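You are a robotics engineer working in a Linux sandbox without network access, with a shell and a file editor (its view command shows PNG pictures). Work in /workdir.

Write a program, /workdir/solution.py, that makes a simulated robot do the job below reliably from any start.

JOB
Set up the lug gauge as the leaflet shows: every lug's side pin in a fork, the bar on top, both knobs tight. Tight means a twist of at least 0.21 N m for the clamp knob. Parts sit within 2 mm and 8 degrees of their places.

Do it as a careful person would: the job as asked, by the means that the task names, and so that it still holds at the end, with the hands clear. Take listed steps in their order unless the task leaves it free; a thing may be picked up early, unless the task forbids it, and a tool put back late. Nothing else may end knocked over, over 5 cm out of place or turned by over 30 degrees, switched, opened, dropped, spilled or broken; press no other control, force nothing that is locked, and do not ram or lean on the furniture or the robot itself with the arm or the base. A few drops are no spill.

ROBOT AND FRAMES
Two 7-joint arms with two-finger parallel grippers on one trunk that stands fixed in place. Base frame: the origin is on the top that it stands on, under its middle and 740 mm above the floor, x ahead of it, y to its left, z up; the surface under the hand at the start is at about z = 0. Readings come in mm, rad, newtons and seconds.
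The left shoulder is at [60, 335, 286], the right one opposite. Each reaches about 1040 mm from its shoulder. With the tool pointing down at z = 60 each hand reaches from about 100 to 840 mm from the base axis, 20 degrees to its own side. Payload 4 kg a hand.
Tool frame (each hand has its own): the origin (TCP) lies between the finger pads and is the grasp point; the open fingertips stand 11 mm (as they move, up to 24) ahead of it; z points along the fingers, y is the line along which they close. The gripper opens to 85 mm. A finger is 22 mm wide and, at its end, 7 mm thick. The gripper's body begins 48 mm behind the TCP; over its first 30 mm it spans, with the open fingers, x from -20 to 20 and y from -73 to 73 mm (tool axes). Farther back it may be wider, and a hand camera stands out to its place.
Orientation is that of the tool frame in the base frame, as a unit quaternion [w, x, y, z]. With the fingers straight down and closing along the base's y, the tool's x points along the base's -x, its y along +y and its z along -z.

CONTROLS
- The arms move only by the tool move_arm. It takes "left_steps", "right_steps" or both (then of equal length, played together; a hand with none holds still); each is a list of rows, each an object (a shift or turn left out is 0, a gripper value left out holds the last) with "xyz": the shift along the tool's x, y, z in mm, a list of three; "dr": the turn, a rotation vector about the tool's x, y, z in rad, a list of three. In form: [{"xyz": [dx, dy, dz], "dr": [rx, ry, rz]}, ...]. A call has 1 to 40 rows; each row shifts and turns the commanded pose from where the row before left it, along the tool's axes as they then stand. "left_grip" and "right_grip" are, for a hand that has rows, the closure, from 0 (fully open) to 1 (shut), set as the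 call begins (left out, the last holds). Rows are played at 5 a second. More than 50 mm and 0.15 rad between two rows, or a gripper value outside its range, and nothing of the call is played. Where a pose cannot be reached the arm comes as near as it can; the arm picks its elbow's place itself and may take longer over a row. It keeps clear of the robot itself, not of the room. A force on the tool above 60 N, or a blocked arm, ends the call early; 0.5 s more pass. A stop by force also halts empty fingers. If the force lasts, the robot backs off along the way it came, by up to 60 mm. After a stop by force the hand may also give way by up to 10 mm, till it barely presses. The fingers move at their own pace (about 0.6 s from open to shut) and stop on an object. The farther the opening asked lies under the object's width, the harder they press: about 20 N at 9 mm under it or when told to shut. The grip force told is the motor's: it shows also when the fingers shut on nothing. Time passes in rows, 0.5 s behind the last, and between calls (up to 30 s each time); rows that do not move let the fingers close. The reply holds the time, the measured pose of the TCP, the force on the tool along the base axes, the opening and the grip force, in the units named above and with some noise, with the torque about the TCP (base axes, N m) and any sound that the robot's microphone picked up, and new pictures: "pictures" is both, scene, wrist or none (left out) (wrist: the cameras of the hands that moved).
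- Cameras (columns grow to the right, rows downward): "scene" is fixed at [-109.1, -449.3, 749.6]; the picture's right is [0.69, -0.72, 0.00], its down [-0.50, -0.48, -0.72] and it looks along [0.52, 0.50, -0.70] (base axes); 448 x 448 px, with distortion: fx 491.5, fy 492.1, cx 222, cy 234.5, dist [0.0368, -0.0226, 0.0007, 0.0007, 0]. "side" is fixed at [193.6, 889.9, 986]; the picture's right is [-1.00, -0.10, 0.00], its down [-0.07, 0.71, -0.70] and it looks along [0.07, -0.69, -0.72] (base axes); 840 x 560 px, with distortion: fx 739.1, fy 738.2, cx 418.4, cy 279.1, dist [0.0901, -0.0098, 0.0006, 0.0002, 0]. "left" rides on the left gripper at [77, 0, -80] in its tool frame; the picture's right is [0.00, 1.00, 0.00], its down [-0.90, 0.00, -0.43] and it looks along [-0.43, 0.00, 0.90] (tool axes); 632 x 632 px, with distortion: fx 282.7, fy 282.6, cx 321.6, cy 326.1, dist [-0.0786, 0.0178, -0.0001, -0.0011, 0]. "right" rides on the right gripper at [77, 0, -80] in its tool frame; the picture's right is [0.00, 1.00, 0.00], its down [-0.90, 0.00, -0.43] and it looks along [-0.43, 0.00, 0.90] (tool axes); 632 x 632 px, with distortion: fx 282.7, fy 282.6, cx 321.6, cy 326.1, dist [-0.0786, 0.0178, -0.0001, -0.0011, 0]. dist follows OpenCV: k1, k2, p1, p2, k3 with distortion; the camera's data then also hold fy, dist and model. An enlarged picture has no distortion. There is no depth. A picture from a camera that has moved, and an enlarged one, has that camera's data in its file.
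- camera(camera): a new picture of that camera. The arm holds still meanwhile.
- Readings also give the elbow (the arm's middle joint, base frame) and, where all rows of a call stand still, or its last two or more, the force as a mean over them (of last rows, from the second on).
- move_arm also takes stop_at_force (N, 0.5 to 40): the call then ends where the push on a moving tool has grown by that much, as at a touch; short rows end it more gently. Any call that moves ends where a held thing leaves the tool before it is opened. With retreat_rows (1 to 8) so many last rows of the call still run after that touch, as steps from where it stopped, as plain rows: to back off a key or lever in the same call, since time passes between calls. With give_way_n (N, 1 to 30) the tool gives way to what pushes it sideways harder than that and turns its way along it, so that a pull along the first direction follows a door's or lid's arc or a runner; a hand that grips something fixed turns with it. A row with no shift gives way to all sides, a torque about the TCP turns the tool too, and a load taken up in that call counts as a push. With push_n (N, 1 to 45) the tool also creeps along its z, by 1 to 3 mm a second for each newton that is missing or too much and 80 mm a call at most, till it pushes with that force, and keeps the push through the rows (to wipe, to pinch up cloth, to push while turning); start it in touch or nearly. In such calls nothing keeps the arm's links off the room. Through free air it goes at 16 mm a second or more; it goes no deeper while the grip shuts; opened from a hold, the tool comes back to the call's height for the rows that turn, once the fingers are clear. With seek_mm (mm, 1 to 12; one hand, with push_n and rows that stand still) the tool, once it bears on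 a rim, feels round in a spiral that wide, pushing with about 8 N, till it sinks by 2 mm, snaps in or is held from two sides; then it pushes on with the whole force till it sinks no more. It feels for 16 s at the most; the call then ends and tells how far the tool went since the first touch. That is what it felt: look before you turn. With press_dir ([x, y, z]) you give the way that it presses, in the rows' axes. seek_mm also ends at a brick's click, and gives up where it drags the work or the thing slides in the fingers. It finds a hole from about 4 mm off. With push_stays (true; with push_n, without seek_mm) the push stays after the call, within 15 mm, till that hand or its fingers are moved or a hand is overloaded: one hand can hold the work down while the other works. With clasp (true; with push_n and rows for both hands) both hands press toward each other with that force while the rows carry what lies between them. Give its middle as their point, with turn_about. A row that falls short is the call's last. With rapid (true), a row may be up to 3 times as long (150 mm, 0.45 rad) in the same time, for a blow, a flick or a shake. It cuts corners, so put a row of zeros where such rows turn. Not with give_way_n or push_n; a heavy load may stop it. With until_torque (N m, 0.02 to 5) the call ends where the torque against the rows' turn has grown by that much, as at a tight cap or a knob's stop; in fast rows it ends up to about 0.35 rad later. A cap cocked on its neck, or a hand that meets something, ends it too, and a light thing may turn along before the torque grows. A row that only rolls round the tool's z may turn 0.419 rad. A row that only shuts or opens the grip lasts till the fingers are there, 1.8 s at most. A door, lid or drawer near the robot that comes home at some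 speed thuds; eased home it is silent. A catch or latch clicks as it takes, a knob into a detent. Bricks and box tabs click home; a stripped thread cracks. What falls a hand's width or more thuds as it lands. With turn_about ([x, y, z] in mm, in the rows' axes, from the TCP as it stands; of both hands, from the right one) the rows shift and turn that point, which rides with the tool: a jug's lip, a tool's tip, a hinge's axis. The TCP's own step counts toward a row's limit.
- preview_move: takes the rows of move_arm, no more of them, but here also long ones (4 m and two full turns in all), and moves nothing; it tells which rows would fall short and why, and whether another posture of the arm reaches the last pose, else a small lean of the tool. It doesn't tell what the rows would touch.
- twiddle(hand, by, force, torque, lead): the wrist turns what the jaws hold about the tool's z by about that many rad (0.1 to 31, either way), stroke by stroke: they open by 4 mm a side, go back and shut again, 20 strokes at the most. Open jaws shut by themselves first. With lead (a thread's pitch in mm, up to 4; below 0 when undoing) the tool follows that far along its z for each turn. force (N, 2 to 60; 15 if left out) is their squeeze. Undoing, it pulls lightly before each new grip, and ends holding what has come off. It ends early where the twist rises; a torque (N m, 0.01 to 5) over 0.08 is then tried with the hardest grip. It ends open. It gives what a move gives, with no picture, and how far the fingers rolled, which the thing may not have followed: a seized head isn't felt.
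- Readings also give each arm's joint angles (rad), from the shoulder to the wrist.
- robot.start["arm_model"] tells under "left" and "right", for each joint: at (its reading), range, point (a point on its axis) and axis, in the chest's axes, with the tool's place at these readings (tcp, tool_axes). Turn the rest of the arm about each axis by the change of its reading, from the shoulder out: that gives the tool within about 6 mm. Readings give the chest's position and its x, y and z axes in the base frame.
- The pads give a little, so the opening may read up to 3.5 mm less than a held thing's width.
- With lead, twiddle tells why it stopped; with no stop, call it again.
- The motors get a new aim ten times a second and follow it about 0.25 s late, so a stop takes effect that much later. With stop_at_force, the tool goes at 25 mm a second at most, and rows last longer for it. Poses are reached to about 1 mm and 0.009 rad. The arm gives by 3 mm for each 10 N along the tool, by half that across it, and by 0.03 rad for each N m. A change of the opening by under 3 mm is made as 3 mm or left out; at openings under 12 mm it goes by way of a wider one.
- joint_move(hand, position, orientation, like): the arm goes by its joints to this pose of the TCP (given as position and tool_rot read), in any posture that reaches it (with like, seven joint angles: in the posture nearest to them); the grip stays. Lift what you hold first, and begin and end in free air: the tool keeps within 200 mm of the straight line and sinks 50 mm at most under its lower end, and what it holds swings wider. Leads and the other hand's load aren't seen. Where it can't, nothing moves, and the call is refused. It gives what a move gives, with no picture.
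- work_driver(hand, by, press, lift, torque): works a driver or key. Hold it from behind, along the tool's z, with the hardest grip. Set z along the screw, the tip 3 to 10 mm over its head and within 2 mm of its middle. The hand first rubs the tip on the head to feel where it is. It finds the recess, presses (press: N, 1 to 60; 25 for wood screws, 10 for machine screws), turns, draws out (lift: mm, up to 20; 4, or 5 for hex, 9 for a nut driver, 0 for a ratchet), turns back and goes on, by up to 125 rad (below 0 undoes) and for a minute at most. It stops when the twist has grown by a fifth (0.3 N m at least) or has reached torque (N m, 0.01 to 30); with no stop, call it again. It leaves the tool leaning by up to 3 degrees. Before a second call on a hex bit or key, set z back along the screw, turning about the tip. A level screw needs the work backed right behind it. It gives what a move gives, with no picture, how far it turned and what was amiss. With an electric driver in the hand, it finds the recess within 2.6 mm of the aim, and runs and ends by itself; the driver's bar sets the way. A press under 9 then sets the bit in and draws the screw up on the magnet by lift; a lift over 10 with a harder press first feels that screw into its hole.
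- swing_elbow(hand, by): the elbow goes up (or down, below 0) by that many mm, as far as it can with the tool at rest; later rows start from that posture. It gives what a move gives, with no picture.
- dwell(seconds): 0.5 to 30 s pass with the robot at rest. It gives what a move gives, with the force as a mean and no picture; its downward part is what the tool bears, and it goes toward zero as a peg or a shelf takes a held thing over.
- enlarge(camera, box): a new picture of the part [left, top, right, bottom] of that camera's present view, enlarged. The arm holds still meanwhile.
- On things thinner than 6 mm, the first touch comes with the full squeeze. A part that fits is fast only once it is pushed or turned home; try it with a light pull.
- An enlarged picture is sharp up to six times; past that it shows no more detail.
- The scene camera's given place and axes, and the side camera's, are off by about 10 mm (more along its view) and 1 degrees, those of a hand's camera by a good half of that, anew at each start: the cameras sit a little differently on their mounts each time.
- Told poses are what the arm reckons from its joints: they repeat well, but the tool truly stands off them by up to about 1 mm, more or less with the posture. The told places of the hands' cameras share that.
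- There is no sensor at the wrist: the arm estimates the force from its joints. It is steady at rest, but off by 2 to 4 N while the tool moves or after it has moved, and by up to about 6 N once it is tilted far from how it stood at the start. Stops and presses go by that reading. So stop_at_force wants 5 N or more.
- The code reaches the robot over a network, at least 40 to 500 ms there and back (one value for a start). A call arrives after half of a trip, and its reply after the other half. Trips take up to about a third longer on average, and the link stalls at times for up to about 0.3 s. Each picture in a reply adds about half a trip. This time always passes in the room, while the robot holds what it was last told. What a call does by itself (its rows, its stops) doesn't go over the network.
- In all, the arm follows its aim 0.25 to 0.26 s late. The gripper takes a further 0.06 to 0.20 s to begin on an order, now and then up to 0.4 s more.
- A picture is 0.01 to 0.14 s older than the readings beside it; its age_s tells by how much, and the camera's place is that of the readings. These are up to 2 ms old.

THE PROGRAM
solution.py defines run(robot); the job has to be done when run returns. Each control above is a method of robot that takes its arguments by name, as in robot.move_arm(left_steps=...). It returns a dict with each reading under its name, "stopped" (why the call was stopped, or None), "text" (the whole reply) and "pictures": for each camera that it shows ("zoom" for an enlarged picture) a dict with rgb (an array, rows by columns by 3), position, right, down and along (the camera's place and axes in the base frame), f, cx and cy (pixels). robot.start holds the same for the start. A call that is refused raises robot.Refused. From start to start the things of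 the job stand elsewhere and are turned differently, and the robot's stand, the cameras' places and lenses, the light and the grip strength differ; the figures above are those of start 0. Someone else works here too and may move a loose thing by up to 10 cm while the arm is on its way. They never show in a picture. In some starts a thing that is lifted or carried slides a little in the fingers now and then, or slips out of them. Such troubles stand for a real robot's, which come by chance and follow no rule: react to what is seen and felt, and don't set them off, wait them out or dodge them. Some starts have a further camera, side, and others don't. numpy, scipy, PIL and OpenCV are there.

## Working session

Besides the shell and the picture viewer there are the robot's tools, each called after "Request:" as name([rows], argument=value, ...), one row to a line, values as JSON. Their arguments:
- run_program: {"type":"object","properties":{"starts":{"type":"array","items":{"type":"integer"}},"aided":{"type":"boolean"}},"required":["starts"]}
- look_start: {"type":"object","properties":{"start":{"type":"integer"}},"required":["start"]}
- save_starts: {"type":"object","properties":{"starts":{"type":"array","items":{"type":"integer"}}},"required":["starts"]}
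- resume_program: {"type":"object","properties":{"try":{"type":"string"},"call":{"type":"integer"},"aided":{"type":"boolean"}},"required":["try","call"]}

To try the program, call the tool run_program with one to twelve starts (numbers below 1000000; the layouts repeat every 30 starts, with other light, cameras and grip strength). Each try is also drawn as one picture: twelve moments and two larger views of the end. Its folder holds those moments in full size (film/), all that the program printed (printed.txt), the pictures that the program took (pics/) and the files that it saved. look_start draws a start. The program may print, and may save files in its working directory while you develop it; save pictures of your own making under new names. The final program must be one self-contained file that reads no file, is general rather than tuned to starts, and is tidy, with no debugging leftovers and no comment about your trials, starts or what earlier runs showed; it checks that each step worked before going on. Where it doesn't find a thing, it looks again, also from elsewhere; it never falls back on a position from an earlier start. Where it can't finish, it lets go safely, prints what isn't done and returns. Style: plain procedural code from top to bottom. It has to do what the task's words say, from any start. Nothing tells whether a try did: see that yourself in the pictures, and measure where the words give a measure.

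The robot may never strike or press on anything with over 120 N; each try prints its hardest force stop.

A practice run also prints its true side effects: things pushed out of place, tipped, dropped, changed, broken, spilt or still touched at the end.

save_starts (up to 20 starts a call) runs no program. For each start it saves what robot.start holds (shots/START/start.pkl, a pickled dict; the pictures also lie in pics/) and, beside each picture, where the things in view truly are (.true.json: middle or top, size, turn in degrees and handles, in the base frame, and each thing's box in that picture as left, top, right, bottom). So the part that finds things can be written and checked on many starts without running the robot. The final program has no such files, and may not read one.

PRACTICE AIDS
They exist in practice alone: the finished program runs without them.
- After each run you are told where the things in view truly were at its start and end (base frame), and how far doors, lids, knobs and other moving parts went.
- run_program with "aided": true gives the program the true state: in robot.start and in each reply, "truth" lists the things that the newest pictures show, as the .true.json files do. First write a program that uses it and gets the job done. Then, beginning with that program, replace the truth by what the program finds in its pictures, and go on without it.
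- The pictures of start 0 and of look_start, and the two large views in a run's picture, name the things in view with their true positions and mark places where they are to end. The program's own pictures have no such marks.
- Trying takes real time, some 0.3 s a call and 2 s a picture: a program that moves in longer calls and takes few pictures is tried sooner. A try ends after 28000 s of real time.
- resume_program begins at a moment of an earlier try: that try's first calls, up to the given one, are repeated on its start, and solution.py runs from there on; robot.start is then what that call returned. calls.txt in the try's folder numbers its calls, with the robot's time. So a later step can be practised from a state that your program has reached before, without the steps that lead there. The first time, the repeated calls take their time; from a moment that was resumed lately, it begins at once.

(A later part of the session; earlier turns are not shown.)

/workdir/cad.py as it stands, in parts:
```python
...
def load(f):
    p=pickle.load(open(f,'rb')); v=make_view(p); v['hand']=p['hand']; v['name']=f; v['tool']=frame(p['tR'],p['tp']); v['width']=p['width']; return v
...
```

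```bash
cd /workdir && sed -n 261,520p src/h_job.py
```

```text
def hangs_aslant(job, T):
    """Whether the bar at T has one end down its stud and the other one up on the second stud's top."""
    off = inv(job['base'] @ BAR_SEAT) @ T
    return norm(off[:2, 3]) < 5 and abs(off[1, 0]) < 0.04 and abs(off[2, 0]) > 0.04


def shake_down(job, T):
    """Raises a slanting bar's low end and swings the high end onto its stud; lifted by its middle, it would bind."""
    low = -np.sign(T[2, 0])
    plan = plan_carry(job, 'bar', T, pick_options(job, T, grasps('bar', T, 100 * low)), [T])
    if plan:
        hand = plan['hand']
        pick(job, 'bar', T, plan, 3)
        stud = at(*put(T, [low * STUD_X, 0, 5])[:2], job['base'][2, 3], bearing(T[:, 0]))
        tool = at(-low * STUD_X) @ inv(job['held']['T'])
        swings = 0.0005 * np.arange(64) * np.sin(np.arange(64) * 0.3)
        move(job, hand, [stud @ at(0, 0, STUD_TOP - 5, a) @ tool for a in swings])
        press_on(job, hand, stud @ at(z=BAR_SEAT[2, 3]) @ tool)
        release(job, hand)


def lies_beside_base(job, kind, T):
    """Whether a block or the bar at T lies on the board, along one of the base's long sides."""
    U, (half, side, _) = inv(job['base']) @ T, MODELS[kind]['corners'].max(0)
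    return half > 30 and abs(U[0, 0]) > 0.95 and abs(U[0, 3]) < 150 and abs(U[1, 3]) < side + 60 and U[2, 3] < -10


def draw_out(job, kind, T):
    """Makes room for a finger between such a part and the base; returns where the part should then lie.

    The fingers push on one end, and on the other if they met something. A block is pushed aslant, away from the base.
    The bar has its rests beside it: it is pushed lengthwise till an end stands out, and then swung away by that end.
    """
    U, (half, _, top) = inv(job['base']) @ T, MODELS[kind]['solids'][0].max(0)
    end, out = np.sign(U[0, 3] * U[0, 0]), np.sign(U[1, 3] * U[1, 1])
    if kind == 'bar':
        goal = T @ at(-end * half, 0, 14, 0.16 * end * out) @ at(end * half)
        plan = plan_carry(job, kind, T, pick_options(job, T, grasps(kind, T, 118 * end)), [goal])
        if plan:
            pick(job, kind, T, plan, 14)
            move(job, plan['hand'], [goal @ inv(job['held']['T'])])
            release(job, plan['hand'])
            return at(z=-8) @ goal
    end *= (-1) ** job['wary']
    behind = put(T, [-end * (half + 11), 4 * out, top - 4 + tip_z(0)])
    slant, shift = (0, 174 - half - end * U[0, 0] * U[0, 3]) if kind == 'bar' else (0.6, 42)
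    way = T[:2, :2] @ [end * np.cos(slant), out * np.sin(slant)]
    hand = look_down(job, behind, 50)
    tool = frame(job['aim'][hand][:3, :3], behind)
    fingers(job, hand, 0)
    lack = press_on(job, hand, at(*way * (shift + 4)) @ tool) if press_on(job, hand, tool) < 2 else shift
    job['wary'] += int(lack > 4)
    move(job, hand, [at(*way * -3, 30) @ job['aim'][hand]])
    return T @ at(end * (shift - lack) * np.cos(slant))


def tick_off(job, kind, seat):
    job['placed'].append((kind, seat))
    job['last'], job['wary'] = None, 0


def take_back(job, kind, seat):
    """Counts a part that has left its seat as loose again."""
    job['placed'] = [step for step in job['placed'] if not np.allclose(step[1], seat)]
    job['last'] = kind, job['base'] @ seat
    raise Trouble(f'a {kind} part has left its seat')


def set_part(job, kind, seat):
    """Brings a loose part to its seat, setting it down on the way where one grip does not do."""
    for _ in range(9):
        T = find_part(job, kind)
        if kind == 'bar' and hangs_aslant(job, T):
            shake_down(job, T)
            raise Trouble('the bar hung aslant on the studs')
        if kind == 'bar' and not over_base(job, kind, T):
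            review_lugs(job)
        options = pick_options(job, T, grasps(kind, T))
        plan = plan_carry(job, kind, T, options, [job['base'] @ seat @ at(yaw=a) for a in SEAT_TURNS.get(kind, (0,))])
        if plan:
            pick(job, kind, T, plan)
            place(job, plan['hand'], inv(job['base']) @ plan['goal'])
            tick_off(job, kind, seat)
            return
        if sift(job, kind, T, seat):
            job['loose'][kind].insert(0, T)
            continue
        plan = plan_aside(job, kind, T, options)
        if plan:
            pick(job, kind, T, plan)
            set_down(job, plan['hand'], plan['goal'])
            job['loose'][kind].insert(0, plan['goal'])
        elif lies_beside_base(job, kind, T):
            job['loose'][kind].insert(0, draw_out(job, kind, T))
        elif missing(job, kind) > 1:
            job['loose'][kind].insert(missing(job, kind) - 1, T)
        else:
            job['last'] = kind, T
            break
    raise Trouble(f'no grasp fits the {kind} part')


def look_down(job, point, height):
    """Brings the hand that reaches best over the point, with its camera square to the bar."""
    poses = [(hand, upright(*point[:2], point[2] + height, bearing(job['base'][:, 1]) + a)) for hand in HANDS for a in (0, np.pi)]
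    hand, T = min(poses, key=lambda p: strain(*p) + 0.3 * abs(twist_of(*p)) + 0.7 * (p[0] != job['hand']))
    take_turn(job, hand)
    now = job['aim'][hand]
    if norm((now - T)[:2, 3]) < 12 and now[2, 2] < -0.99:
        move(job, hand, [at(z=T[2, 3] - now[2, 3]) @ now, T], 55)
    else:
        travel(job, hand, T, 55)
    return hand


def review_lugs(job):
    """Looks at every lug again before the bar covers it; one that has left its seat counts as loose."""
    for kind, side in LUG_SIDE.items():
        hand = look_down(job, put(job['base'], [55 * side, 0, 0]), 100)
        for seat in [seat for k, seat in job['placed'] if k == kind]:
            if not is_seated(job, kind, seat, hand, job['base']):
                take_back(job, kind, seat)


# ---------------------------------------------------------------- the knobs

LEAD, NEAR_BAR = 1.25, 1.3
KNOB_ROOM = make_body([lathe(0, 0, [(15, 0), (15, 23)])])


def knob_rise(job, seat):
    """How far (mm) the knob on this stud stands above the bar, as a fresh view shows it; infinite with none."""
    place = job['base'] @ seat
    hand = look_down(job, place[:3, 3], 55)
    view = picture(job, hand, middle('knob', place), SIGHTS['knob'])
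    fits = [fit_group([('bar', job['base'] @ BAR_SEAT)], [view], at(*place[:3, 3], bearing(job['base'][:, 0])),
                      [2, 2, 0.7, 0.002, 0.002, 0.02], [1, 0.6, 0.4, 0.25, 0.15], [(KNOB_ROOM, place, 0.5)], guess)
            for guess in grid((-2, 0, 2), (-3, -1.5, 0, 1.5, 3), [0], [0], [0], [0])]
    shift, ground = max(fits, key=lambda f: f[1])
    fits = [fit_pose('knob', [view], shift @ place @ at(z=z, yaw=yaw), [0.1, 0.1, 2, 0.005, 0.005, 0.2], [0.8, 0.5, 0.3, 0.2, 0.15])
            for z, yaw in grid((0, 2.5, 5, 7.5), (0, 0.17, 0.35))]
    T, share = max(fits, key=lambda f: f[1])
    log('rise', hand, '+-'[int(seat[0, 3] < 0)], (inv(shift @ place) @ T)[:3, 3], round(share, 2), 'bar', (shift @ place - place)[:3, 3], round(ground, 2), job['now']['time_s'])  # DBG
    dbg('rise', [view], [('knob', T), ('bar', shift @ job['base'] @ BAR_SEAT)])  # DBG
    if share < 0.3 or ground < 0.4:
        return np.inf
    job['base'] = at(*(shift @ place - place)[:2, 3]) @ job['base']
    return (inv(shift @ place) @ T)[2, 3]


def turn_knob(job, seat, rise, by, torque):
    """Turns the knob that the hand stands over; tells whether its twist rose to the torque."""
    if rise == np.inf:
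        take_back(job, 'knob', seat)
    hand = job['hand']
    goal = frame(job['aim'][hand][:3, :3], put(job['base'] @ seat, [0, 0, rise + 6 + tip_z(28.8)]))
    move(job, hand, [at(z=12) @ goal], 40)
    settle(job, hand, goal)
    job['now'] = job['robot'].twiddle(hand=hand, by=by, lead=LEAD, torque=torque)
    job['aim'][hand] = tool_of(job, hand)
    log('twiddle', round(by, 1), torque, (inv(goal) @ job['aim'][hand])[:3, 3], [l for l in job['now']['text'].split('\n') if not l.startswith(('left_', 'right_', 'chest'))])  # DBG
    return 'rose to the torque' in (job['now']['stopped'] or '')


def run_down(job, seats):
    """Screws the knobs down by turns, always the higher one: one that went ahead would rock the bar over its lug."""
    rises = [THREAD_START + 1] * 2
    for _ in range(30):
        k = int(rises[1] >= rises[0])
        rise = knob_rise(job, seats[k])
        by = np.clip((rise - NEAR_BAR) / LEAD * 2 * np.pi, 2.2, 18)
        if turn_knob(job, seats[k], rise, by, 0.15) and rise < 2.5:
            return seats[k], seats[1 - k]
        rises[k] = rise - by / (2 * np.pi) * LEAD
    raise Trouble('a knob does not run down its stud')


def tighten(job, seat):
    """Twists the knob well past the 0.21 N m asked for; a weak grip slips over its corners and must do with less."""
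    for torque in (0.34, 0.34, 0.3, 0.27, 0.24):
        if turn_knob(job, seat, knob_rise(job, seat), 6, torque):
            return
    raise Trouble('a knob does not come tight')


def clamp(job):
    """Runs both knobs down, tightens them in turn and checks that they and the bar sit right."""
    last, first = run_down(job, [seat for _, seat in STEPS[-2:]])
    mark(job, 'down')  # DBG
    for seat in (first, last, first):
        tighten(job, seat)
    if max(abs(knob_rise(job, seat)) for seat in (first, last)) > 1.8:
        raise Trouble('a knob is tight but not down on the bar')
    if not is_set(job, 'bar', BAR_SEAT):
        raise Trouble('the bar does not lie level')


# ---------------------------------------------------------------- the job

def take_stock(job):
    """Surveys the table. The part that was handled last may sit in its seat after all.

    Else it is sought first where it was, and then on the gauge, where it would be in the way of the others.
    """
    survey(job)
    if job['last'] and is_set(job, *steps_left(job)[0]):
        tick_off(job, *steps_left(job)[0])
    if job['last']:
        (kind, T), job['last'] = job['last'], None
        found = job['loose'][kind]
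        first = [k for k, U in enumerate(found) if over_base(job, kind, U)][:2]
        found[:] = [T] + [found[k] for k in first] + [U for k, U in enumerate(found) if k not in first]


def work(job):
    """Does the leaflet's steps that are left."""
    while steps_left(job):
        kind, seat = steps_left(job)[0]
        mark(job, 'step')  # DBG
        log('=====', kind, job['now']['time_s'])  # DBG
        set_part(job, kind, seat)
    mark(job, 'clamp')  # DBG
    clamp(job)


def run(robot):
    start = robot.start
    job = {'robot': robot, 'now': start, 'hand': 'left', 'surveys': 0, 'base': None, 'loose': {}, 'placed': [],
           'held': None, 'last': None, 'wary': 0,
           'lens': {hand: start['pictures'][hand] for hand in HANDS}, 'skew': {hand: np.eye(4) for hand in HANDS}}
    job['aim'] = {hand: tool_of(job, hand) for hand in HANDS}
    job['mount'] = {hand: inv(tool_of(job, hand)) @ told_place(job['lens'][hand]) for hand in HANDS}
    job['finger_views'] = calibrate_on_fingers(job)
    persist(job)


def persist(job):
    """Works through the job; after a mishap it frees the hand, looks at everything again and goes on."""
    done, setbacks = False, {}
    while not done and max(setbacks.values(), default=0) < 6:
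        try:
            take_stock(job)
            work(job)
            done = True
        except (Trouble, job['robot'].Refused) as trouble:
            print('Setback:', trouble)
            log('TROUBLE', trouble, job['now']['time_s'])  # DBG
            setbacks[len(job['placed'])] = setbacks.get(len(job['placed']), 0) + 1
            let_go(job)
    for hand in HANDS:
        play(job, {hand: route(job, hand, overhead(job['aim'][hand], parking(hand)))})
    if done:
        print('The gauge is set up and both knobs are tight.')
    else:
        print('Not done. Parts not set:', ', '.join(kind for kind, _ in steps_left(job)) or 'none', '- the knobs may not be tight.')
```

```bash
cd /workdir && ls runs/055_start168 | head -40; grep -n -E "TROUBLE|=====|survey|close|preview|STOP|MISS|DROP|drop" runs/055_start168/log.txt | cut -c1-220 | tail -80
```

```text
calls.txt
d001_base_base.jpg
d001_base_base.pkl
d002_base_base.jpg
d002_base_base.pkl
d003_close_red.jpg
d003_close_red.pkl
d004_close_red.jpg
d004_close_red.pkl
d005_pre_red.jpg
d005_pre_red.pkl
d006_hover_red.jpg
d006_hover_red.pkl
d007_hover_red.jpg
d007_hover_red.pkl
d008_seated_red.jpg
d008_seated_red.pkl
d009_close_white.jpg
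d009_close_white.pkl
d010_close_white.jpg
d010_close_white.pkl
d011_pre_white.jpg
d011_pre_white.pkl
d012_base_base.jpg
d012_base_base.pkl
d013_base_base.jpg
d013_base_base.pkl
d014_seated_white.jpg
d014_seated_white.pkl
d015_close_gold.jpg
d015_close_gold.pkl
d016_close_gold.jpg
d016_close_gold.pkl
d017_pre_gold.jpg
d017_pre_gold.pkl
d018_hover_gold.jpg
d018_hover_gold.pkl
d019_hover_gold.jpg
d019_hover_gold.pkl
d020_seated_gold.jpg
9:survey red [[111, 218, 19], [86, 238, 15]]
11:survey white [[166, 19, 20], [111, 218, 20], [355, 101, 15], [355, 59, 9]]
13:survey gold [[204, 123, 19], [393, 260, 19], [211, 286, 23], [371, -401, 25]]
15:survey black [[344, -108, 22], [389, -140, 18], [195, -86, 19], [123, 343, 20], [122, 259, 25]]
17:survey bar [[371, 81, 24]]
19:survey knob [[331, -238, 18], [270, 441, 10], [202, -81, 19], [347, -103, 17], [389, -136, 11]]
21:===== red 34.2
22:close red left [112.9 217.3  10.1 -38.7   9.2] 0.58
34:===== white 101.2
35:close white right [166.1  18.4  10.4 157.6   0.3] 0.71
40:DROP white [55.  -2.5 54.8 -0.   0. ]
41:TROUBLE test drop white 135.5
46:survey white [[281, 26, 36], [282, 134, 47], [355, 151, 30], [356, 120, 29], [356, 87, 26]]
48:survey gold [[204, 122, 19], [393, 260, 19], [211, 285, 23], [306, -367, 7], [198, -392, 22]]
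50:survey black [[344, -108, 22], [389, -140, 19], [195, -86, 19], [320, 64, 25], [330, 205, 25]]
52:survey bar [[371, 81, 24]]
54:survey knob [[331, -238, 18], [269, 441, 8], [199, -82, 14], [199, 119, 13], [347, -101, 17]]
57:===== gold 197.5
58:close gold right [195.9 115.7  10.5  62.6   0.8] 0.58
72:===== gold 235.6
73:close gold left [394.7 248.8  11.2 129.1   0.4] 0.66
85:===== gold 275.7
86:close gold left [219.1 279.1  15.2 174.1   0.1] 0.58
91:DROP gold [-199.1  -64.3   74.1  -95.9    0.5]
92:TROUBLE test drop gold 311.7
97:survey gold [[216, 275, 23], [368, -397, 20]]
99:survey black [[345, -108, 22], [389, -139, 19], [195, -86, 19], [380, 175, 22], [334, -237, 12]]
101:survey bar [[371, 81, 24]]
103:survey knob [[331, -238, 18], [269, 442, 8], [231, 271, 17], [204, -80, 20], [346, -102, 15]]
106:===== gold 366.8
107:close gold right [224.  268.6  15.  175.3   0.5] 0.61
110:TROUBLE the part is no longer where it was 379.0
115:survey gold [[149, 336, 20], [298, 136, 50], [276, 93, 48], [366, -393, 27]]
117:survey black [[344, -108, 22], [389, -140, 18], [195, -86, 18], [149, 342, 20], [114, 344, 6]]
119:survey bar [[372, 81, 23]]
121:survey knob [[331, -238, 18], [269, 442, 8], [373, -48, 11], [349, -101, 20], [207, -81, 21]]
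123:===== gold 414.8
124:close gold right [286.6 129.2  46.3  95.   88.9] 0.37
125:close gold right [290.8  96.7  50.6 179.7 150.5] 0.37
126:close gold right [ 387.2 -401.3   21.8  -88.5   78.3] 0.22
127:TROUBLE no gold part was found 465.3
132:survey gold [[150, 336, 20], [371, -401, 22]]
134:survey black [[344, -108, 22], [389, -140, 18], [195, -86, 19], [119, 348, 14], [150, 342, 19]]
136:survey bar [[371, 81, 24]]
138:survey knob [[331, -238, 19], [270, 441, 8], [201, -81, 18], [347, -102, 17], [389, -136, 11]]
140:===== gold 504.2
141:close gold right [ 378.7 -387.3   16.2  -63.5   93.9] 0.25
142:TROUBLE no gold part was found 531.8
147:survey gold [[149, 336, 20], [312, -364, 6], [276, -406, 24], [365, -391, 27]]
149:survey black [[344, -108, 22], [389, -140, 18], [195, -86, 18], [321, 76, 33], [331, 192, 39]]
151:survey bar [[371, 81, 24]]
153:survey knob [[331, -238, 18], [269, 442, 8], [199, -82, 16], [347, -101, 18], [389, -137, 12]]
155:===== gold 570.2
156:close gold right [ 310.1 -351.9    5.1  -30.8   74.5] 0.26
157:close gold right [ 268.7 -422.3   24.9  128.3   88.8] 0.23
158:close gold right [ 377.6 -389.    18.1  -66.2   73.1] 0.29
159:TROUBLE no gold part was found 619.4
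164:survey gold [[150, 336, 20], [279, 122, 37], [370, -401, 24]]
166:survey black [[345, -108, 23], [389, -140, 19], [195, -86, 19], [337, 194, 44], [324, 180, 6]]
168:survey bar [[371, 80, 24]]
170:survey knob [[331, -238, 18], [269, 442, 7], [201, -81, 18], [346, -102, 17], [300, 139, 42]]
172:===== gold 658.7
173:close gold right [289.5 129.3  44.5 179.3 157.4] 0.38
174:close gold right [ 386.5 -404.4   20.5  -83.3   77.5] 0.22
175:TROUBLE no gold part was found 697.3
```

```bash
cd /workdir && cat src/d_find.py; cat x4.py; cat src/z_dev.py; cat dev.py; cat t9.py
```

```text
# ---------------------------------------------------------------- finding things

def shows(view, point):
    u = pixels(view, put(inv(view['cam']), [point]))[0]
    return (u > 0).all() and (u < view['size']).all()


@lru_cache
def rests(kind):
    """The rotations in which a part can lie on a level surface, the upright one first."""
    model = MODELS[kind]
    cells = grid(*np.linspace(model['corners'].min(0), model['corners'].max(0), 24).T)
    centre, hull, downs = cells[gap_to(model, cells) < 0.01].mean(0), ConvexHull(model['corners']), [np.array([0, 0, -1])]
    for corners, plane in zip(hull.simplices, hull.equations):
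        weights = np.linalg.lstsq((model['corners'][corners] - centre).T, plane[:3], rcond=None)[0]
        if weights.min() > -1e-3 and max(np.dot(downs, plane[:3])) < 0.95:
            downs.append(plane[:3])
    return [Rotation.align_vectors([[0, 0, -1]], [down])[0].as_matrix() for down in downs]


def best_fit(kind, views, guesses, sigmas, finest=0.15, covers=()):
    """The guess that fits the views best, refined, and the share of its edges found."""
    spread = [3, 3, 3, 0.3, 0.3, 0.3]
    T, _ = max((fit_pose(kind, views, T, spread, sigmas, covers) for T in guesses), key=lambda f: f[1])
    if kind == 'bar':
        # Its outline says little about where it lies lengthwise, and its holes repeat.
        T, _ = max((fit_pose(kind, views, T @ at(x), spread, [1.2, 0.6], covers) for x in range(-72, 73, 4)), key=lambda f: f[1])
    # A knob turned over shows the same edges, and its hub besides.
    twins = [T, T @ frame(turn([np.pi, 0, 0]), (0, 0, 20))] if kind == 'knob' else [T]
    fits = [fit_pose(kind, views, U, spread, [max(finest, s) for s in (0.4, 0.25, 0.15)], covers) for U in twins]
    return max(fits, key=lambda f: f[1] - 0.035 * f[0][2, 2])


def locate(kind, views, centre, reach=12, tilts=(0,), finest=0.15, covers=()):
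    """The place of a thing whose middle is near centre, and the share of its edges that show there."""
    model = MODELS[kind]
    small = model['radius'] < 30
    res = 1.0 if small else 2.0
    if kind == 'knob':
        turns = orientations(15, 30, tilts, 12)
    elif small:
        turns = orientations(15, 360, tilts, 18)
    else:
        turns = orientations(5 if kind in BLOCK_SIDE else 2, 180, tilts, 10)
    guesses = [T for _, T in search(kind, views, centre, reach, res, turns, np.arange(-12, 13, 2 * res),
                                    1 + 2 * len(tilts), (3 * res, 0.3 if small else 0.1))]
    if kind in ('red', 'white', 'base'):
        guesses += [T @ at(yaw=np.pi) for T in guesses]
    return best_fit(kind, views, guesses, [res, 0.6 * res, max(finest, 0.4)], finest, covers)


def locate_tumbled(kind, views, centre, barred):
    """Like locate, but by inner edges too, for a part that may have fallen on its side or onto other things."""
    model, guesses = MODELS[kind], []
    shifts = grid(np.arange(-15, 16, 1.5), np.arange(-15, 16, 1.5), np.arange(-10, 11, 2.5))
    if kind == 'bar':
        lies, yaws, shifts = [turn([0, pitch, 0]) for pitch in np.linspace(-0.2, 0.2, 11)], orientations(2, 180), 1.6 * shifts
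    elif kind in BLOCK_SIDE:
        lies, yaws = orientations(360, 360, (0, 10, 20, 30), 10), orientations(6)
    else:
        lies, yaws = rests(kind), orientations(12)
    free = ~barred(centre + shifts)
    for lie in lies:
        for R in yaws @ lie:
            T = frame(R, centre - R @ model['mid'])
            scores = free * sum(shift_scores(model, v, inv(v['cam']) @ T, shifts @ v['cam'][:3, :3]) for v in views)
            guesses.append((scores.max(), at(*shifts[scores.argmax()]) @ T))
    guesses.sort(key=lambda g: -g[0])
    T, _ = best_fit(kind, views, [T for _, T in guesses[:25]], [1.2, 0.8, 0.6, 0.4])
    pivot, nudges = at(*middle(kind, T)), np.diag([2.5] * 3 + [3 / model['radius']] * 3)
    return best_fit(kind, views, [T] + [pivot @ step_of(v) @ inv(pivot) @ T for v in (*nudges, *-nudges)], [0.8, 0.6, 0.4])


def lug_colour(views, T):
    """Whether the lug at T is gold or black; their shapes differ only in the side pin's side."""
    P, tones = put(T, np.vstack([grid((-3, 0, 3), (-3, 0, 3), (3, 8)), grid((7, 10, 13), (-3, 0, 3), [1.2])])), []
    for view in views:
        col, row = np.clip(pixels(view, put(inv(view['cam']), P)), 0, view['size'] - 1).astype(int).T
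        tones += list(tone_of('gold', view['img'])[row, col])
    return 'gold' if np.median(tones) > 0.55 else 'black'


def sight(kind, views, areas, doubt):
    """Likely places of a kind of thing, best first; an area is (centre, reach, how many to try, what covers it)."""
    model, found = MODELS[kind], []
    small = model['radius'] < 30
    turns = orientations(360 if kind == 'knob' else 30) if small else orientations(10 if kind in BLOCK_SIDE else 2, 180)
    for centre, reach, count, covers in areas:
        for score, T in search(kind, views, centre, reach, 2 if small else 3, turns, [0], count,
                               (min(0.8 * model['radius'], 25), np.pi), covers, doubt):
            seeing = [v for v in views if shows(v, middle(kind, T))]
            if score > 0.12 and seeing:
                T, share = locate(kind, seeing, middle(kind, T), 8, (0, 15) if kind in BLOCK_SIDE else (0,), 0.5)
                found.append((T, ((share + score) / 2 if small else share) - doubt(middle(kind, T)[None])[0]))
    found.sort(key=lambda f: -f[1])
    log('  shares', kind, [round(f[1], 2) for f in found[:6]])  # DBG
    places = [T for T, merit in found if merit > 0]
    return [T for k, T in enumerate(places) if all(norm(middle(kind, T) - middle(kind, U)) > 18 for U in places[:k])]

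# practice only: lets parts fall on the way, to exercise the recovery
_place = place
DROPS = {'seen': set()}
def place(job, hand, seat):
    if 'rng' not in DROPS:
        DROPS['rng'] = np.random.default_rng(int(abs(job['base'][0, 3] * 1e6)) % 100000)
        r = DROPS['rng']; DROPS['at'] = {int(r.choice([0, 1, 8])), *map(int, r.choice(range(2, 8), 2, replace=False)), int(r.choice([9, 10]))}
    n, r = len(job['placed']), DROPS['rng']
    if n in DROPS['at'] and n not in DROPS['seen']:
        DROPS['seen'].add(n)
        goal = at(z=30) @ job['base'] @ seat @ inv(job['held']['T'])
        poses = route(job, hand, overhead(job['aim'][hand], goal))
        k = int(r.integers(2, len(poses) - 1))
        play(job, {hand: poses[:k + 1]})
        log('DROP', job['held']['kind'], ypr(inv(job['base']) @ poses[k] @ job['held']['T']))
        play(job, {hand: poses[k:k + 2] + [poses[k + 1]] * 3}, job['held']['way']['open'])
        fingers(job, hand, 0)
        raise Trouble('test drop ' + job['held']['kind'])
    _place(job, hand, seat)


import pickle, time, traceback
cv2.setNumThreads(1)
np.set_printoptions(precision=2, suppress=True, linewidth=200)
DEV = {'calls': 0, 'n': 0, 'ims': []}
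def log(*a):
    with open('log.txt', 'a') as f: print(*a, file=f)
def ypr(T): return np.r_[T[:3, 3], np.degrees(bearing(T[:, 0])), np.degrees(tilt_of(T))].round(1)
def dbg(name, views, things):
    for v in views:
        im = v['rgb'][..., ::-1].copy()
        for kind, T in things:
            T = inv(v['cam']) @ T; m = MODELS[kind]; i = seen_edges(m, v, T, v['covers'])
            for u in pixels(v, put(T, m['P'][i])): cv2.circle(im, tuple((u * 16).round().astype(int)), 12, (0, 255, 0), -1, cv2.LINE_AA, 4)
        DEV['n'] += 1
        cv2.imwrite(f"d{DEV['n']:03d}_{name}_{things[0][0]}.jpg", im)
        pickle.dump({'png': cv2.imencode('.png', v['rgb'])[1], 'f': v['f'], 'cx': v['c'][0], 'cy': v['c'][1], 'cam': v['cam'], 'tool': v['tool'], 'width': v['width'], 'things': things},
                    open(f"d{DEV['n']:03d}_{name}_{things[0][0]}.pkl", 'wb'))
def mark(job, name, **more):
    log('mark', name, DEV['calls'], 'd', DEV['n'])
    pickle.dump(({k: v for k, v in job.items() if k != 'robot'}, more), open(f"mark{DEV['calls']}.pkl", 'wb'))
class Counting:
    def __init__(self, robot): self._r = robot
    def __getattr__(self, k):
        a = getattr(self._r, k)
        if k in ('start', 'Refused'): return a
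        def call(**kw):
            DEV['calls'] += 1
            return a(**kw)
        return call
def resume_persist(job):
    real = take_stock
    def once(job): globals()['take_stock'] = real
    globals()['take_stock'] = once
    persist(job)
_run = run
def run(robot):
    t = time.time()
    try:
        if RESUME:
            name = min(RESUME, key=lambda m: abs(pickle.load(open(m, 'rb'))[0]['now']['time_s'] - robot.start['time_s'])); log(name, robot.start['time_s'])
            job, more = pickle.load(open(name, 'rb')); job['robot'] = Counting(robot); DEV['calls'] = int(name.split('mark')[-1][:-4])
            (globals().get('experiment') or resume_persist)(job, **more)
        else:
            _run(Counting(robot))
    except SystemExit:
        pass
    except Exception:
        log(traceback.format_exc()); print(traceback.format_exc()[-300:])
    log('END', DEV['calls'], 'calls', round(time.time() - t), 's real', round(time.process_time()), 's cpu')
import os
os.environ['OMP_NUM_THREADS']=os.environ['OPENBLAS_NUM_THREADS']='1'
import glob,pickle,time,sys
for _f in sorted(glob.glob('/workdir/src/[a-y]_*.py')): exec(compile(open(_f).read(),_f,'exec'))
cv2.setNumThreads(1)
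from mont import mont
from multiprocessing import Pool
np.set_printoptions(precision=2,suppress=True,linewidth=200)
def load(s):
    d=pickle.load(open(f'/workdir/data/{s}.pkl','rb'))
    for p in d['views']: p.update(make_view(p,p['cam'],p['tool'],p['width']))
    d['survey']=[v for v in d['views'] if v['tag']=='survey']
    return d
def draw(v,items,scale=1,crop=None):
    im=cv2.resize(v['rgb'][...,::-1],None,fx=scale,fy=scale,interpolation=cv2.INTER_CUBIC).copy()
    for model,T in items:
        T=inv(v['cam'])@T; i=seen_edges(model,v,T,v['covers'])
        for u in (pixels(v,put(T,model['P'][i]))+.5)*scale-.5: cv2.circle(im,tuple((u*16).round().astype(int)),10,(0,255,0),-1,cv2.LINE_AA,4)
    return im
def ypr(T): return np.r_[T[:3,3],np.degrees(bearing(T[:,0])),np.degrees(tilt_of(T))].round(1)
NAME={'board':'gauge kit board','base':'gauge base','bar':'gauge bar','red':'nest block','white':'nest block','gold':'plated lug','black':'plated lug','knob':'clamp knob'}
def loadv(f):
    p=pickle.load(open(f,'rb')); p['rgb']=cv2.imdecode(p['png'],1)
    return make_view(p,p['cam'],p['tool'],p['width']),p['things']
import json
def first_survey(run):
    m=sorted(glob.glob(f'/workdir/runs/{run}/mark*.pkl'),key=lambda f:int(f.split('mark')[-1][:-4]))[0]
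    job=pickle.load(open(m,'rb'))[0]; views=[]
    for k,f in enumerate(sorted(glob.glob(f'/workdir/runs/{run}/pics/*_zoom.png'))[2:8]):
        p=json.load(open(f[:-3]+'json')); p['rgb']=cv2.imread(f)[...,::-1].copy(); h=('left','right')[k%2]; told=told_place(p)
        views.append(make_view(p,told@job['skew'][h],told@inv(job['mount'][h]),85.2))
    return job,views
exec(open('/workdir/t7.py').read().split("def one(a)")[0])
def one(run):
    job,views=first_survey(run); x,y,level=job['board'][:3,3]; out=[]
    s=int(run.split('start')[1])%30
    poses=pickle.load(open(f'data/pose{s}.pkl','rb'))
    for kind in ('gold','black','knob'):
        r=sight(kind,views,[((x,y,level+7),520,14,[])],lambda P:doubt(job,kind,P))
        true=[middle(k,T) for k,T,_,_ in poses if k==kind]
        rank=lambda r:sorted(next((i for i,T in enumerate(r) if norm((middle(kind,T)-p)[:2])<14),99) for p in true)
        a,b=rank(job['loose'][kind]),rank(r)
        if a!=list(range(len(true))) or b!=a: out.append((kind,a,b))
    return run,out
if __name__=='__main__':
    with Pool(2) as P:
        for o in P.imap(one,[r.split('/')[1] for r in sorted(glob.glob('runs/043_*')+glob.glob('runs/03[23]_*')+glob.glob('runs/046_*'))]):
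            if o[1]: print(*o)
```

```bash
cd /workdir && ls shots | head -3; ls shots/0 shots/0/pics; python - <<'E'
import json,glob,numpy as np
f=glob.glob('shots/0/pics/*scene.true.json')[0]
d=json.load(open(f)); 
print(type(d)); 
for t in (d if isinstance(d,list) else d.get('things',d)):
    print(t)
E
grep -n -E "mark" runs/055_start168/log.txt | head -20; grep -n -E "TROUBLE|=====|close knob|preview|STOP|MISS|DROP|mark" runs/055_start148/log.txt | cut -c1-200 | tail -40
```

```text
0
1
10
shots/0:
pics
start.pkl

shots/0/pics:
000_left.json
000_left.png
000_left.true.json
000_right.json
000_right.png
000_right.true.json
000_scene.json
000_scene.png
000_scene.true.json
000_side.json
000_side.png
000_side.true.json
<class 'dict'>
{'name': 'gauge base', 'centre': [335.0, -20.0, 42.0], 'size': [290.0, 72.0, 64.0], 'yaw': -90.0, 'tilt': 0, 'foot_top_z': [10.0, 74.0], 'box': [151, 224, 286, 336]}
{'name': 'plated lug', 'centre': [247.0, 92.0, 18.0], 'size': [27.0, 21.0, 16.0], 'yaw': -46.0, 'tilt': 0, 'foot_top_z': [10.0, 26.0], 'box': [135, 269, 150, 280]}
{'name': 'plated lug', 'centre': [257.0, 142.0, 18.0], 'size': [27.0, 21.0, 16.0], 'yaw': 98.0, 'tilt': 0, 'foot_top_z': [10.0, 26.0], 'box': [122, 257, 137, 267]}
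{'name': 'plated lug', 'centre': [390.0, 203.0, 22.0], 'size': [27.0, 21.0, 16.0], 'yaw': 88.0, 'tilt': 0, 'foot_top_z': [14.0, 30.0], 'box': [152, 210, 165, 219]}
{'name': 'nest block', 'centre': [139.0, 101.0, 16.0], 'size': [104.0, 49.0, 20.0], 'yaw': 140.0, 'tilt': 7, 'foot_top_z': [0.0, 32.0], 'box': [64, 290, 123, 324]}
{'name': 'plated lug', 'centre': [372.0, -206.0, 22.0], 'size': [27.0, 21.0, 16.0], 'yaw': 137.0, 'tilt': 0, 'foot_top_z': [14.0, 30.0], 'box': [296, 315, 312, 327]}
{'name': 'plated lug', 'centre': [322.0, -225.0, 22.0], 'size': [27.0, 21.0, 16.0], 'yaw': 160.0, 'tilt': 0, 'foot_top_z': [14.0, 30.0], 'box': [286, 337, 304, 351]}
{'name': 'plated lug', 'centre': [262.0, -225.0, 22.0], 'size': [27.0, 21.0, 16.0], 'yaw': -174.0, 'tilt': 0, 'foot_top_z': [14.0, 30.0], 'box': [266, 358, 283, 375]}
{'name': 'nest block', 'centre': [213.0, -143.0, 20.0], 'size': [104.0, 49.0, 20.0], 'yaw': -23.0, 'tilt': 0, 'foot_top_z': [10.0, 30.0], 'box': [184, 336, 252, 385]}
{'name': 'gauge bar', 'centre': [422.0, -20.0, 23.0], 'size': [280.0, 18.0, 10.0], 'yaw': -90.0, 'tilt': 0, 'foot_top_z': [18.0, 28.0], 'box': [193, 217, 304, 295]}
{'name': 'clamp knob', 'centre': [279.0, 326.0, 8.0], 'size': [30.0, 30.0, 15.0], 'yaw': 0.0, 'tilt': 0, 'foot_top_z': [0.0, 15.0], 'box': [77, 208, 92, 219]}
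{'name': 'clamp knob', 'centre': [429.0, -274.0, 18.0], 'size': [30.0, 30.0, 15.0], 'yaw': -16.0, 'tilt': 0, 'foot_top_z': [10.0, 25.0]}
{'name': 'gauge leaflet', 'centre': [569.0, -20.0, 133.0], 'size': [420.0, 193.0, 265.0], 'yaw': -90.0, 'tilt': 0, 'foot_top_z': [0.0, 265.0], 'box': [189, 71, 415, 298]}
{'name': 'gauge kit board', 'centre': [310.0, -20.0, 9.0], 'size': [660.0, 280.0, 18.0], 'yaw': -90.0, 'tilt': 0, 'foot_top_z': [0.0, 18.0], 'box': [46, 182, 335, 410]}
{'name': 'yellow cloth', 'centre': [319.0, -552.0, 18.0], 'corners': [[445.0, -598.0, 11.0], [426.0, -484.0, 18.0], [207.0, -527.0, 5.0], [228.0, -593.0, 1.0]], 'top_z': 64.0, 'own_corners': [[252.0, -486.0, 1.0], [216.0, -571.0, 21.0], [419.0, -581.0, 3.0], [354.0, -450.0, 1.0]], 'lies_open': 0.34, 'box': [425, 412, 459, 472]}
20:mark step 19 d 2
33:mark step 42 d 8
56:mark step 80 d 14
71:mark step 103 d 20
84:mark step 125 d 26
105:mark step 166 d 32
122:mark step 194 d 37
139:mark step 228 d 45
154:mark step 252 d 49
171:mark step 287 d 57
206:mark step 375 d 84
207:===== bar 679.9
224:STOP stopped in row 1 (left hand): the force on the tool changed by as much as was asked; the commanded pose now lies on the row's line, as far along as the tool got 732.7
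227:STOP stopped in row 1 (left hand): the force on the tool changed by as much as was asked; the commanded pose now lies on the row's line, as far along as the tool got 733.8
233:mark step 412 d 96
234:===== knob 750.0
235:close knob right [ 420.8 -254.5   10.4   -3.6    1.1] 0.7
240:DROP knob [101.5  49.8  73.2  46.9   0.3]
241:TROUBLE test drop knob 775.8
248:mark step 449 d 102
249:===== knob 806.8
250:close knob right [ 436.7 -272.5   15.2   17.6  175.7] 0.11
251:close knob right [324.8  25.6  34.    0.3  88.1] 0.27
252:close knob right [324.6 -49.6  30.5  91.7  85.6] 0.32
253:close knob left [376.1 301.6  10.1  17.5   0.7] 0.63
261:STOP stopped in row 2 (left hand): the force on the tool changed by as much as was asked; the commanded pose now lies on the row's line, as far along as the tool got 871.5
265:mark step 488 d 114
266:===== knob 879.1
267:close knob left [467.3  -3.9  20.8   7.6 146.7] 0.58
272:TROUBLE the part is not between the fingers 905.9
278:mark step 519 d 119
279:===== knob 932.6
280:close knob left [470.7  -5.9  20.4   4.1 152. ] 0.57
281:TROUBLE no grasp fits the knob part 940.4
288:mark step 545 d 124
289:===== knob 984.0
290:close knob left [470.7  -6.2  21.4  28.4 151.8] 0.5
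291:TROUBLE no grasp fits the knob part 988.4
298:mark step 573 d 129
299:===== knob 1035.0
300:close knob left [470.7  -6.3  20.9   4.1 152. ] 0.6
301:TROUBLE no grasp fits the knob part 1039.4
308:mark step 599 d 134
309:===== knob 1082.9
310:close knob left [470.7  -6.   20.9  29.2 151.9] 0.5
311:TROUBLE no grasp fits the knob part 1087.3
318:mark step 627 d 139
319:===== knob 1134.0
320:close knob left [470.6  -6.   19.9   4.3 152.3] 0.61
321:TROUBLE no grasp fits the knob part 1138.3
```

```bash
cd /workdir && grep -n -E "STOP" -B25 -A25 runs/055_start147/log.txt | cut -c1-260; ls runs/055_start148/film runs/055_start148/*.png
```

```text
8-  shares red [np.float64(0.56), np.float64(0.32)]
9-survey red [[200, 129, 16], [209, 113, 17]]
10-  shares white [np.float64(0.54), np.float64(0.41), np.float64(0.23), np.float64(0.21)]
11-survey white [[233, -159, 20], [200, 129, 17], [457, -11, 14], [454, -41, 24]]
12-  shares gold [np.float64(0.48), np.float64(0.45), np.float64(0.36), np.float64(0.29), np.float64(0.28), np.float64(0.27)]
13-survey gold [[482, 162, 19], [386, 189, 22], [296, 45, 21], [414, -463, 14], [379, -508, 13]]
14-  shares black [np.float64(0.61), np.float64(0.58), np.float64(0.55), np.float64(0.36), np.float64(0.36), np.float64(0.34)]
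15-survey black [[429, -234, 24], [364, -233, 23], [303, -248, 23], [227, 126, 20], [219, 168, 11]]
16-  shares bar [np.float64(0.85), np.float64(0.85), np.float64(0.85)]
17-survey bar [[470, -31, 24]]
18-  shares knob [np.float64(0.55), np.float64(0.52), np.float64(0.45), np.float64(0.34), np.float64(0.3), np.float64(0.29)]
19-survey knob [[310, 259, 18], [322, -343, 19], [430, -227, 10], [314, -242, 18], [397, 179, 25]]
20-mark step 21 d 2
21-===== red 33.5
22-close red left [201.4 129.2   8.2 118.5   8.9] 0.72
23-plan right 1.9 z [ 0.  0. -1.] y [ 0. -1.  0.] tcp [ 0.    0.   23.55] open 61 twist 0.69 -2.44 span 478.0
24-pregrasp [-1.34 -0.02 -1.29] [0.64 0.47 0.06] 0.72
25-  press [-0.31  0.39 -0.06] [-2. -4.  4.] [0.0, 0.7, 1.2]
26-grip 49.3 23.6 [0.5, -0.3, 0.9]
27-hover 24 held [-0.2   0.01  4.24] [ 0.21 -0.25  0.11] 0.67 base [-1.75 -1.31 -0.93] 0.17 0.76 49.0
28-hover 12 held [ 0.02  0.01 -0.03] [0.06 0.08 0.01] 0.66 base [-0.1  -0.16 -0.32] 0.05 0.75 49.0
29-  settle [-0.73 -0.37  0.12] [-4. -3. -3.]
30-  settle [-0.83 -0.27 -0.08] [-4. -3. -3.]
31-  settle [-0.83 -0.27  0.02] [-4. -3. -3.]
32-  settle [0.38 0.11 0.02] [-1. -0.  3.]
33:STOP stopped in row 2 (right hand): the force on the tool changed by as much as was asked; the commanded pose now lies on the row's line, as far along as the tool got 95.2
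34-  press [-0.22 -0.04 -7.68] [-1. -0.  3.] [0.2, 0.2, -2.5]
35-lack 7.67
36-  press [-1.53 -0.35 -1.38] [ 2. -6.  4.] [0.9, 3.0, -0.8]
37-lack 1.42
38-seated [-1.26 -0.04 -0.55] [-0.11 -0.57 -0.19] 0.69
39-mark step 49 d 8
40-===== white 99.2
41-close white right [ 231.1 -159.2   11.2   32.8    0.6] 0.55
42-plan left 0.9 z [ 0.  0. -1.] y [ 0. -1.  0.] tcp [ 0.    0.   23.55] open 61 twist 1.81 -0.67 span 528.0
43-pregrasp [ 0.77 -0.65 -0.28] [-0.45  0.16 -0.01] 0.7
44-  press [-0.5  -1.    0.61] [ 1. -2.  2.] [1.7, 0.0, 0.0]
45-grip 49.0 24.4 [1.3, 0.0, -0.4]
46-hover 24 held [0.14 0.03 0.86] [ 0.13  0.07 -0.06] 0.63 base [-0.11 -0.88  0.  ] 0.1 0.65 49.0
47-hover 12 held [-0.03 -0.02  0.03] [-0.03  0.01  0.  ] 0.62 base [-0.19  0.4  -0.23] 0.0 0.61 49.0
48-  settle [ 0.17 -0.08  0.25] [ 1. -3.  0.]
49-  press [-0.43 -0.06  0.35] [ 2. -2.  0.] [2.3, 1.9, -1.5]
50-lack -0.35
51-seated [-0.75 -0.29 -0.46] [-0.24  0.04 -0.05] 0.63
52-mark step 72 d 14
53-===== gold 138.9
54-close gold left [ 491.1  160.5   11.1 -162.3    0.3] 0.65
55-plan left 2.7 z [ 0.  0. -1.] y [1. 0. 0.] tcp [ 0.   2.5 30.1] open 17 twist -0.87 -0.78 span 469.0
56-pregrasp [-0.    0.05  0.14] [-0.12  0.12 -0.01] 0.73
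57-  press [ 0.    0.27 -0.12] [-4. -4.  1.] [0.1, 1.0, 0.5]
58-grip 10.1 23.9 [0.0, 1.0, 0.8]
--
145-plan right 2.7 z [ 0.  0. -1.] y [-1.  0.  0.] tcp [ 0.  -2.5 30.1] open 17 twist 0.79 0.95 span 274.0
146-pregrasp [-0.38  0.44 -0.36] [0.05 0.35 0.02] 0.71
147-  press [0.16 0.12 0.39] [2. 3. 2.] [0.7, 1.5, -0.9]
148-grip 10.1 23.6 [0.6, 1.5, -0.6]
149-DROP black [ 192.2  -49.9   73.4 -109.2    0.2]
150-TROUBLE test drop black 392.1
151-base [381.6 -29.   26.6 -91.4   0. ] [0.57, 0.55, 0.41]
152-base [380.1 -28.3  26.  -91.3   0. ] [0.63, 0.63, 0.63, 0.63, 0.63, 0.63]
153-base [380.1 -28.3  26.2 -91.3   0. ] [0.54]
154-  shares black [np.float64(0.43), np.float64(0.36), np.float64(0.35), np.float64(0.35), np.float64(0.35), np.float64(0.34)]
155-survey black [[351, -188, 22], [431, 71, 32], [428, -30, 29], [430, 95, 15], [321, -341, 3]]
156-  shares bar [np.float64(0.79), np.float64(0.79), np.float64(0.79), np.float64(0.77)]
157-survey bar [[469, -31, 24]]
158-  shares knob [np.float64(0.54), np.float64(0.51), np.float64(0.44), np.float64(0.44), np.float64(0.41), np.float64(0.32)]
159-survey knob [[310, 259, 18], [322, -343, 19], [357, -194, 18], [391, -42, 34], [384, -79, 50]]
160-seated [ 0.13  0.01 -0.03] [-0.72 -0.99  1.06] 0.25
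161-mark step 262 d 58
162-===== black 435.8
163-close black right [ 327.1 -245.6   16.9   85.5   82.4] 0.26
164-close black right [417.4  85.6  21.5 -91.8  91.1] 0.27
165-close black right [ 414.7 -167.1   26.4   87.2   85.2] 0.26
166-close black right [ 352.6 -193.3   13.    85.2   25. ] 0.52
167-plan right 8.6 z [-0.1   0.   -0.99] y [-0.99  0.    0.1 ] tcp [ 2.49 -2.5  31.67] open 17 twist -0.18 0.94 span 295.0
168-pregrasp [-0.08  0.24 -0.  ] [-0.18 -0.51  0.34] 0.68
169-  press [-0.55  0.62 -0.27] [-2. -1.  3.] [1.5, 0.0, -1.1]
170:STOP stopped in row 1 (right hand): the force on the tool passed its limit at 64 N (the readings are from after the stop); the commanded pose is now the measured one 485.7
171-grip 3.6 19.6 [0.6, 0.0, 0.7]
172-TROUBLE the part is not between the fingers 485.7
173-base [382.  -27.5  26.9 -91.4   0. ] [0.6, 0.15, 0.15]
174-base [380.4 -26.7  25.9 -91.3   0. ] [0.66, 0.66, 0.66, 0.66, 0.66, 0.66]
175-base [380.4 -26.7  25.9 -91.3   0. ] [0.58]
176-  shares black [np.float64(0.47), np.float64(0.37), np.float64(0.37), np.float64(0.35), np.float64(0.34), np.float64(0.34)]
177-survey black [[350, -185, 20], [516, 196, 7], [492, 95, 52], [354, -7, 38], [510, 174, 22]]
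178-  shares bar [np.float64(0.53), np.float64(0.52), np.float64(0.5)]
179-survey bar [[511, 223, 13], [500, 174, 35], [507, 198, 21]]
180-  shares knob [np.float64(0.56), np.float64(0.56), np.float64(0.34), np.float64(0.33), np.float64(0.31), np.float64(0.31)]
181-survey knob [[321, -343, 19], [310, 259, 18], [353, -186, 22], [381, -76, 45], [384, -41, 39]]
182-mark step 306 d 69
183-===== black 511.6
184-close black right [ 352.6 -194.    10.9   81.7    1.9] 0.58
185-plan right 3.6 z [ 0.  0. -1.] y [-1.  0.  0.] tcp [ 0.  -2.5 30.1] open 17 twist -0.56 0.94 span 341.0
186-pregrasp [-0.39 -0.47 -0.03] [-0.91 -1.38  0.13] 0.73
187-  press [ 0.16 -0.52 -0.03] [-3. -5.  2.] [0.2, 0.7, 0.1]
188-grip 10.1 24.0 [0.3, 0.1, -0.5]
189-hover 20 held [-0.02 -0.14  0.99] [0.01 0.36 0.09] 0.73 base [-0.21 -0.54 -0.13] -0.16 0.62 10.1
190-hover 8 held [-0.05  0.01  0.09] [-0.06  0.08  0.02] 0.76 base [-0.14 -0.1   0.2 ] -0.02 0.57 10.1
191-  settle [-0.03 -0.38  0.04] [ 4.  1. -7.]
192-  settle [-0.03 -0.28  0.04] [ 1. -2. -1.]
193-  press [ 0.17 -0.18  0.14] [ 3. -3. -1.] [0.4, 0.3, 1.2]
194-lack -0.14
195-seated [ 0.02  0.15 -0.17] [ 0.07 -0.05 -0.15] 0.65
runs/055_start148/film.png

runs/055_start148/film:
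00_0s.png
01_26s.png
02_85s.png
03_110s.png
04_209s.png
05_260s.png
06_371s.png
07_459s.png
08_648s.png
09_807s.png
10_1062s.png
11_1160s.png
```

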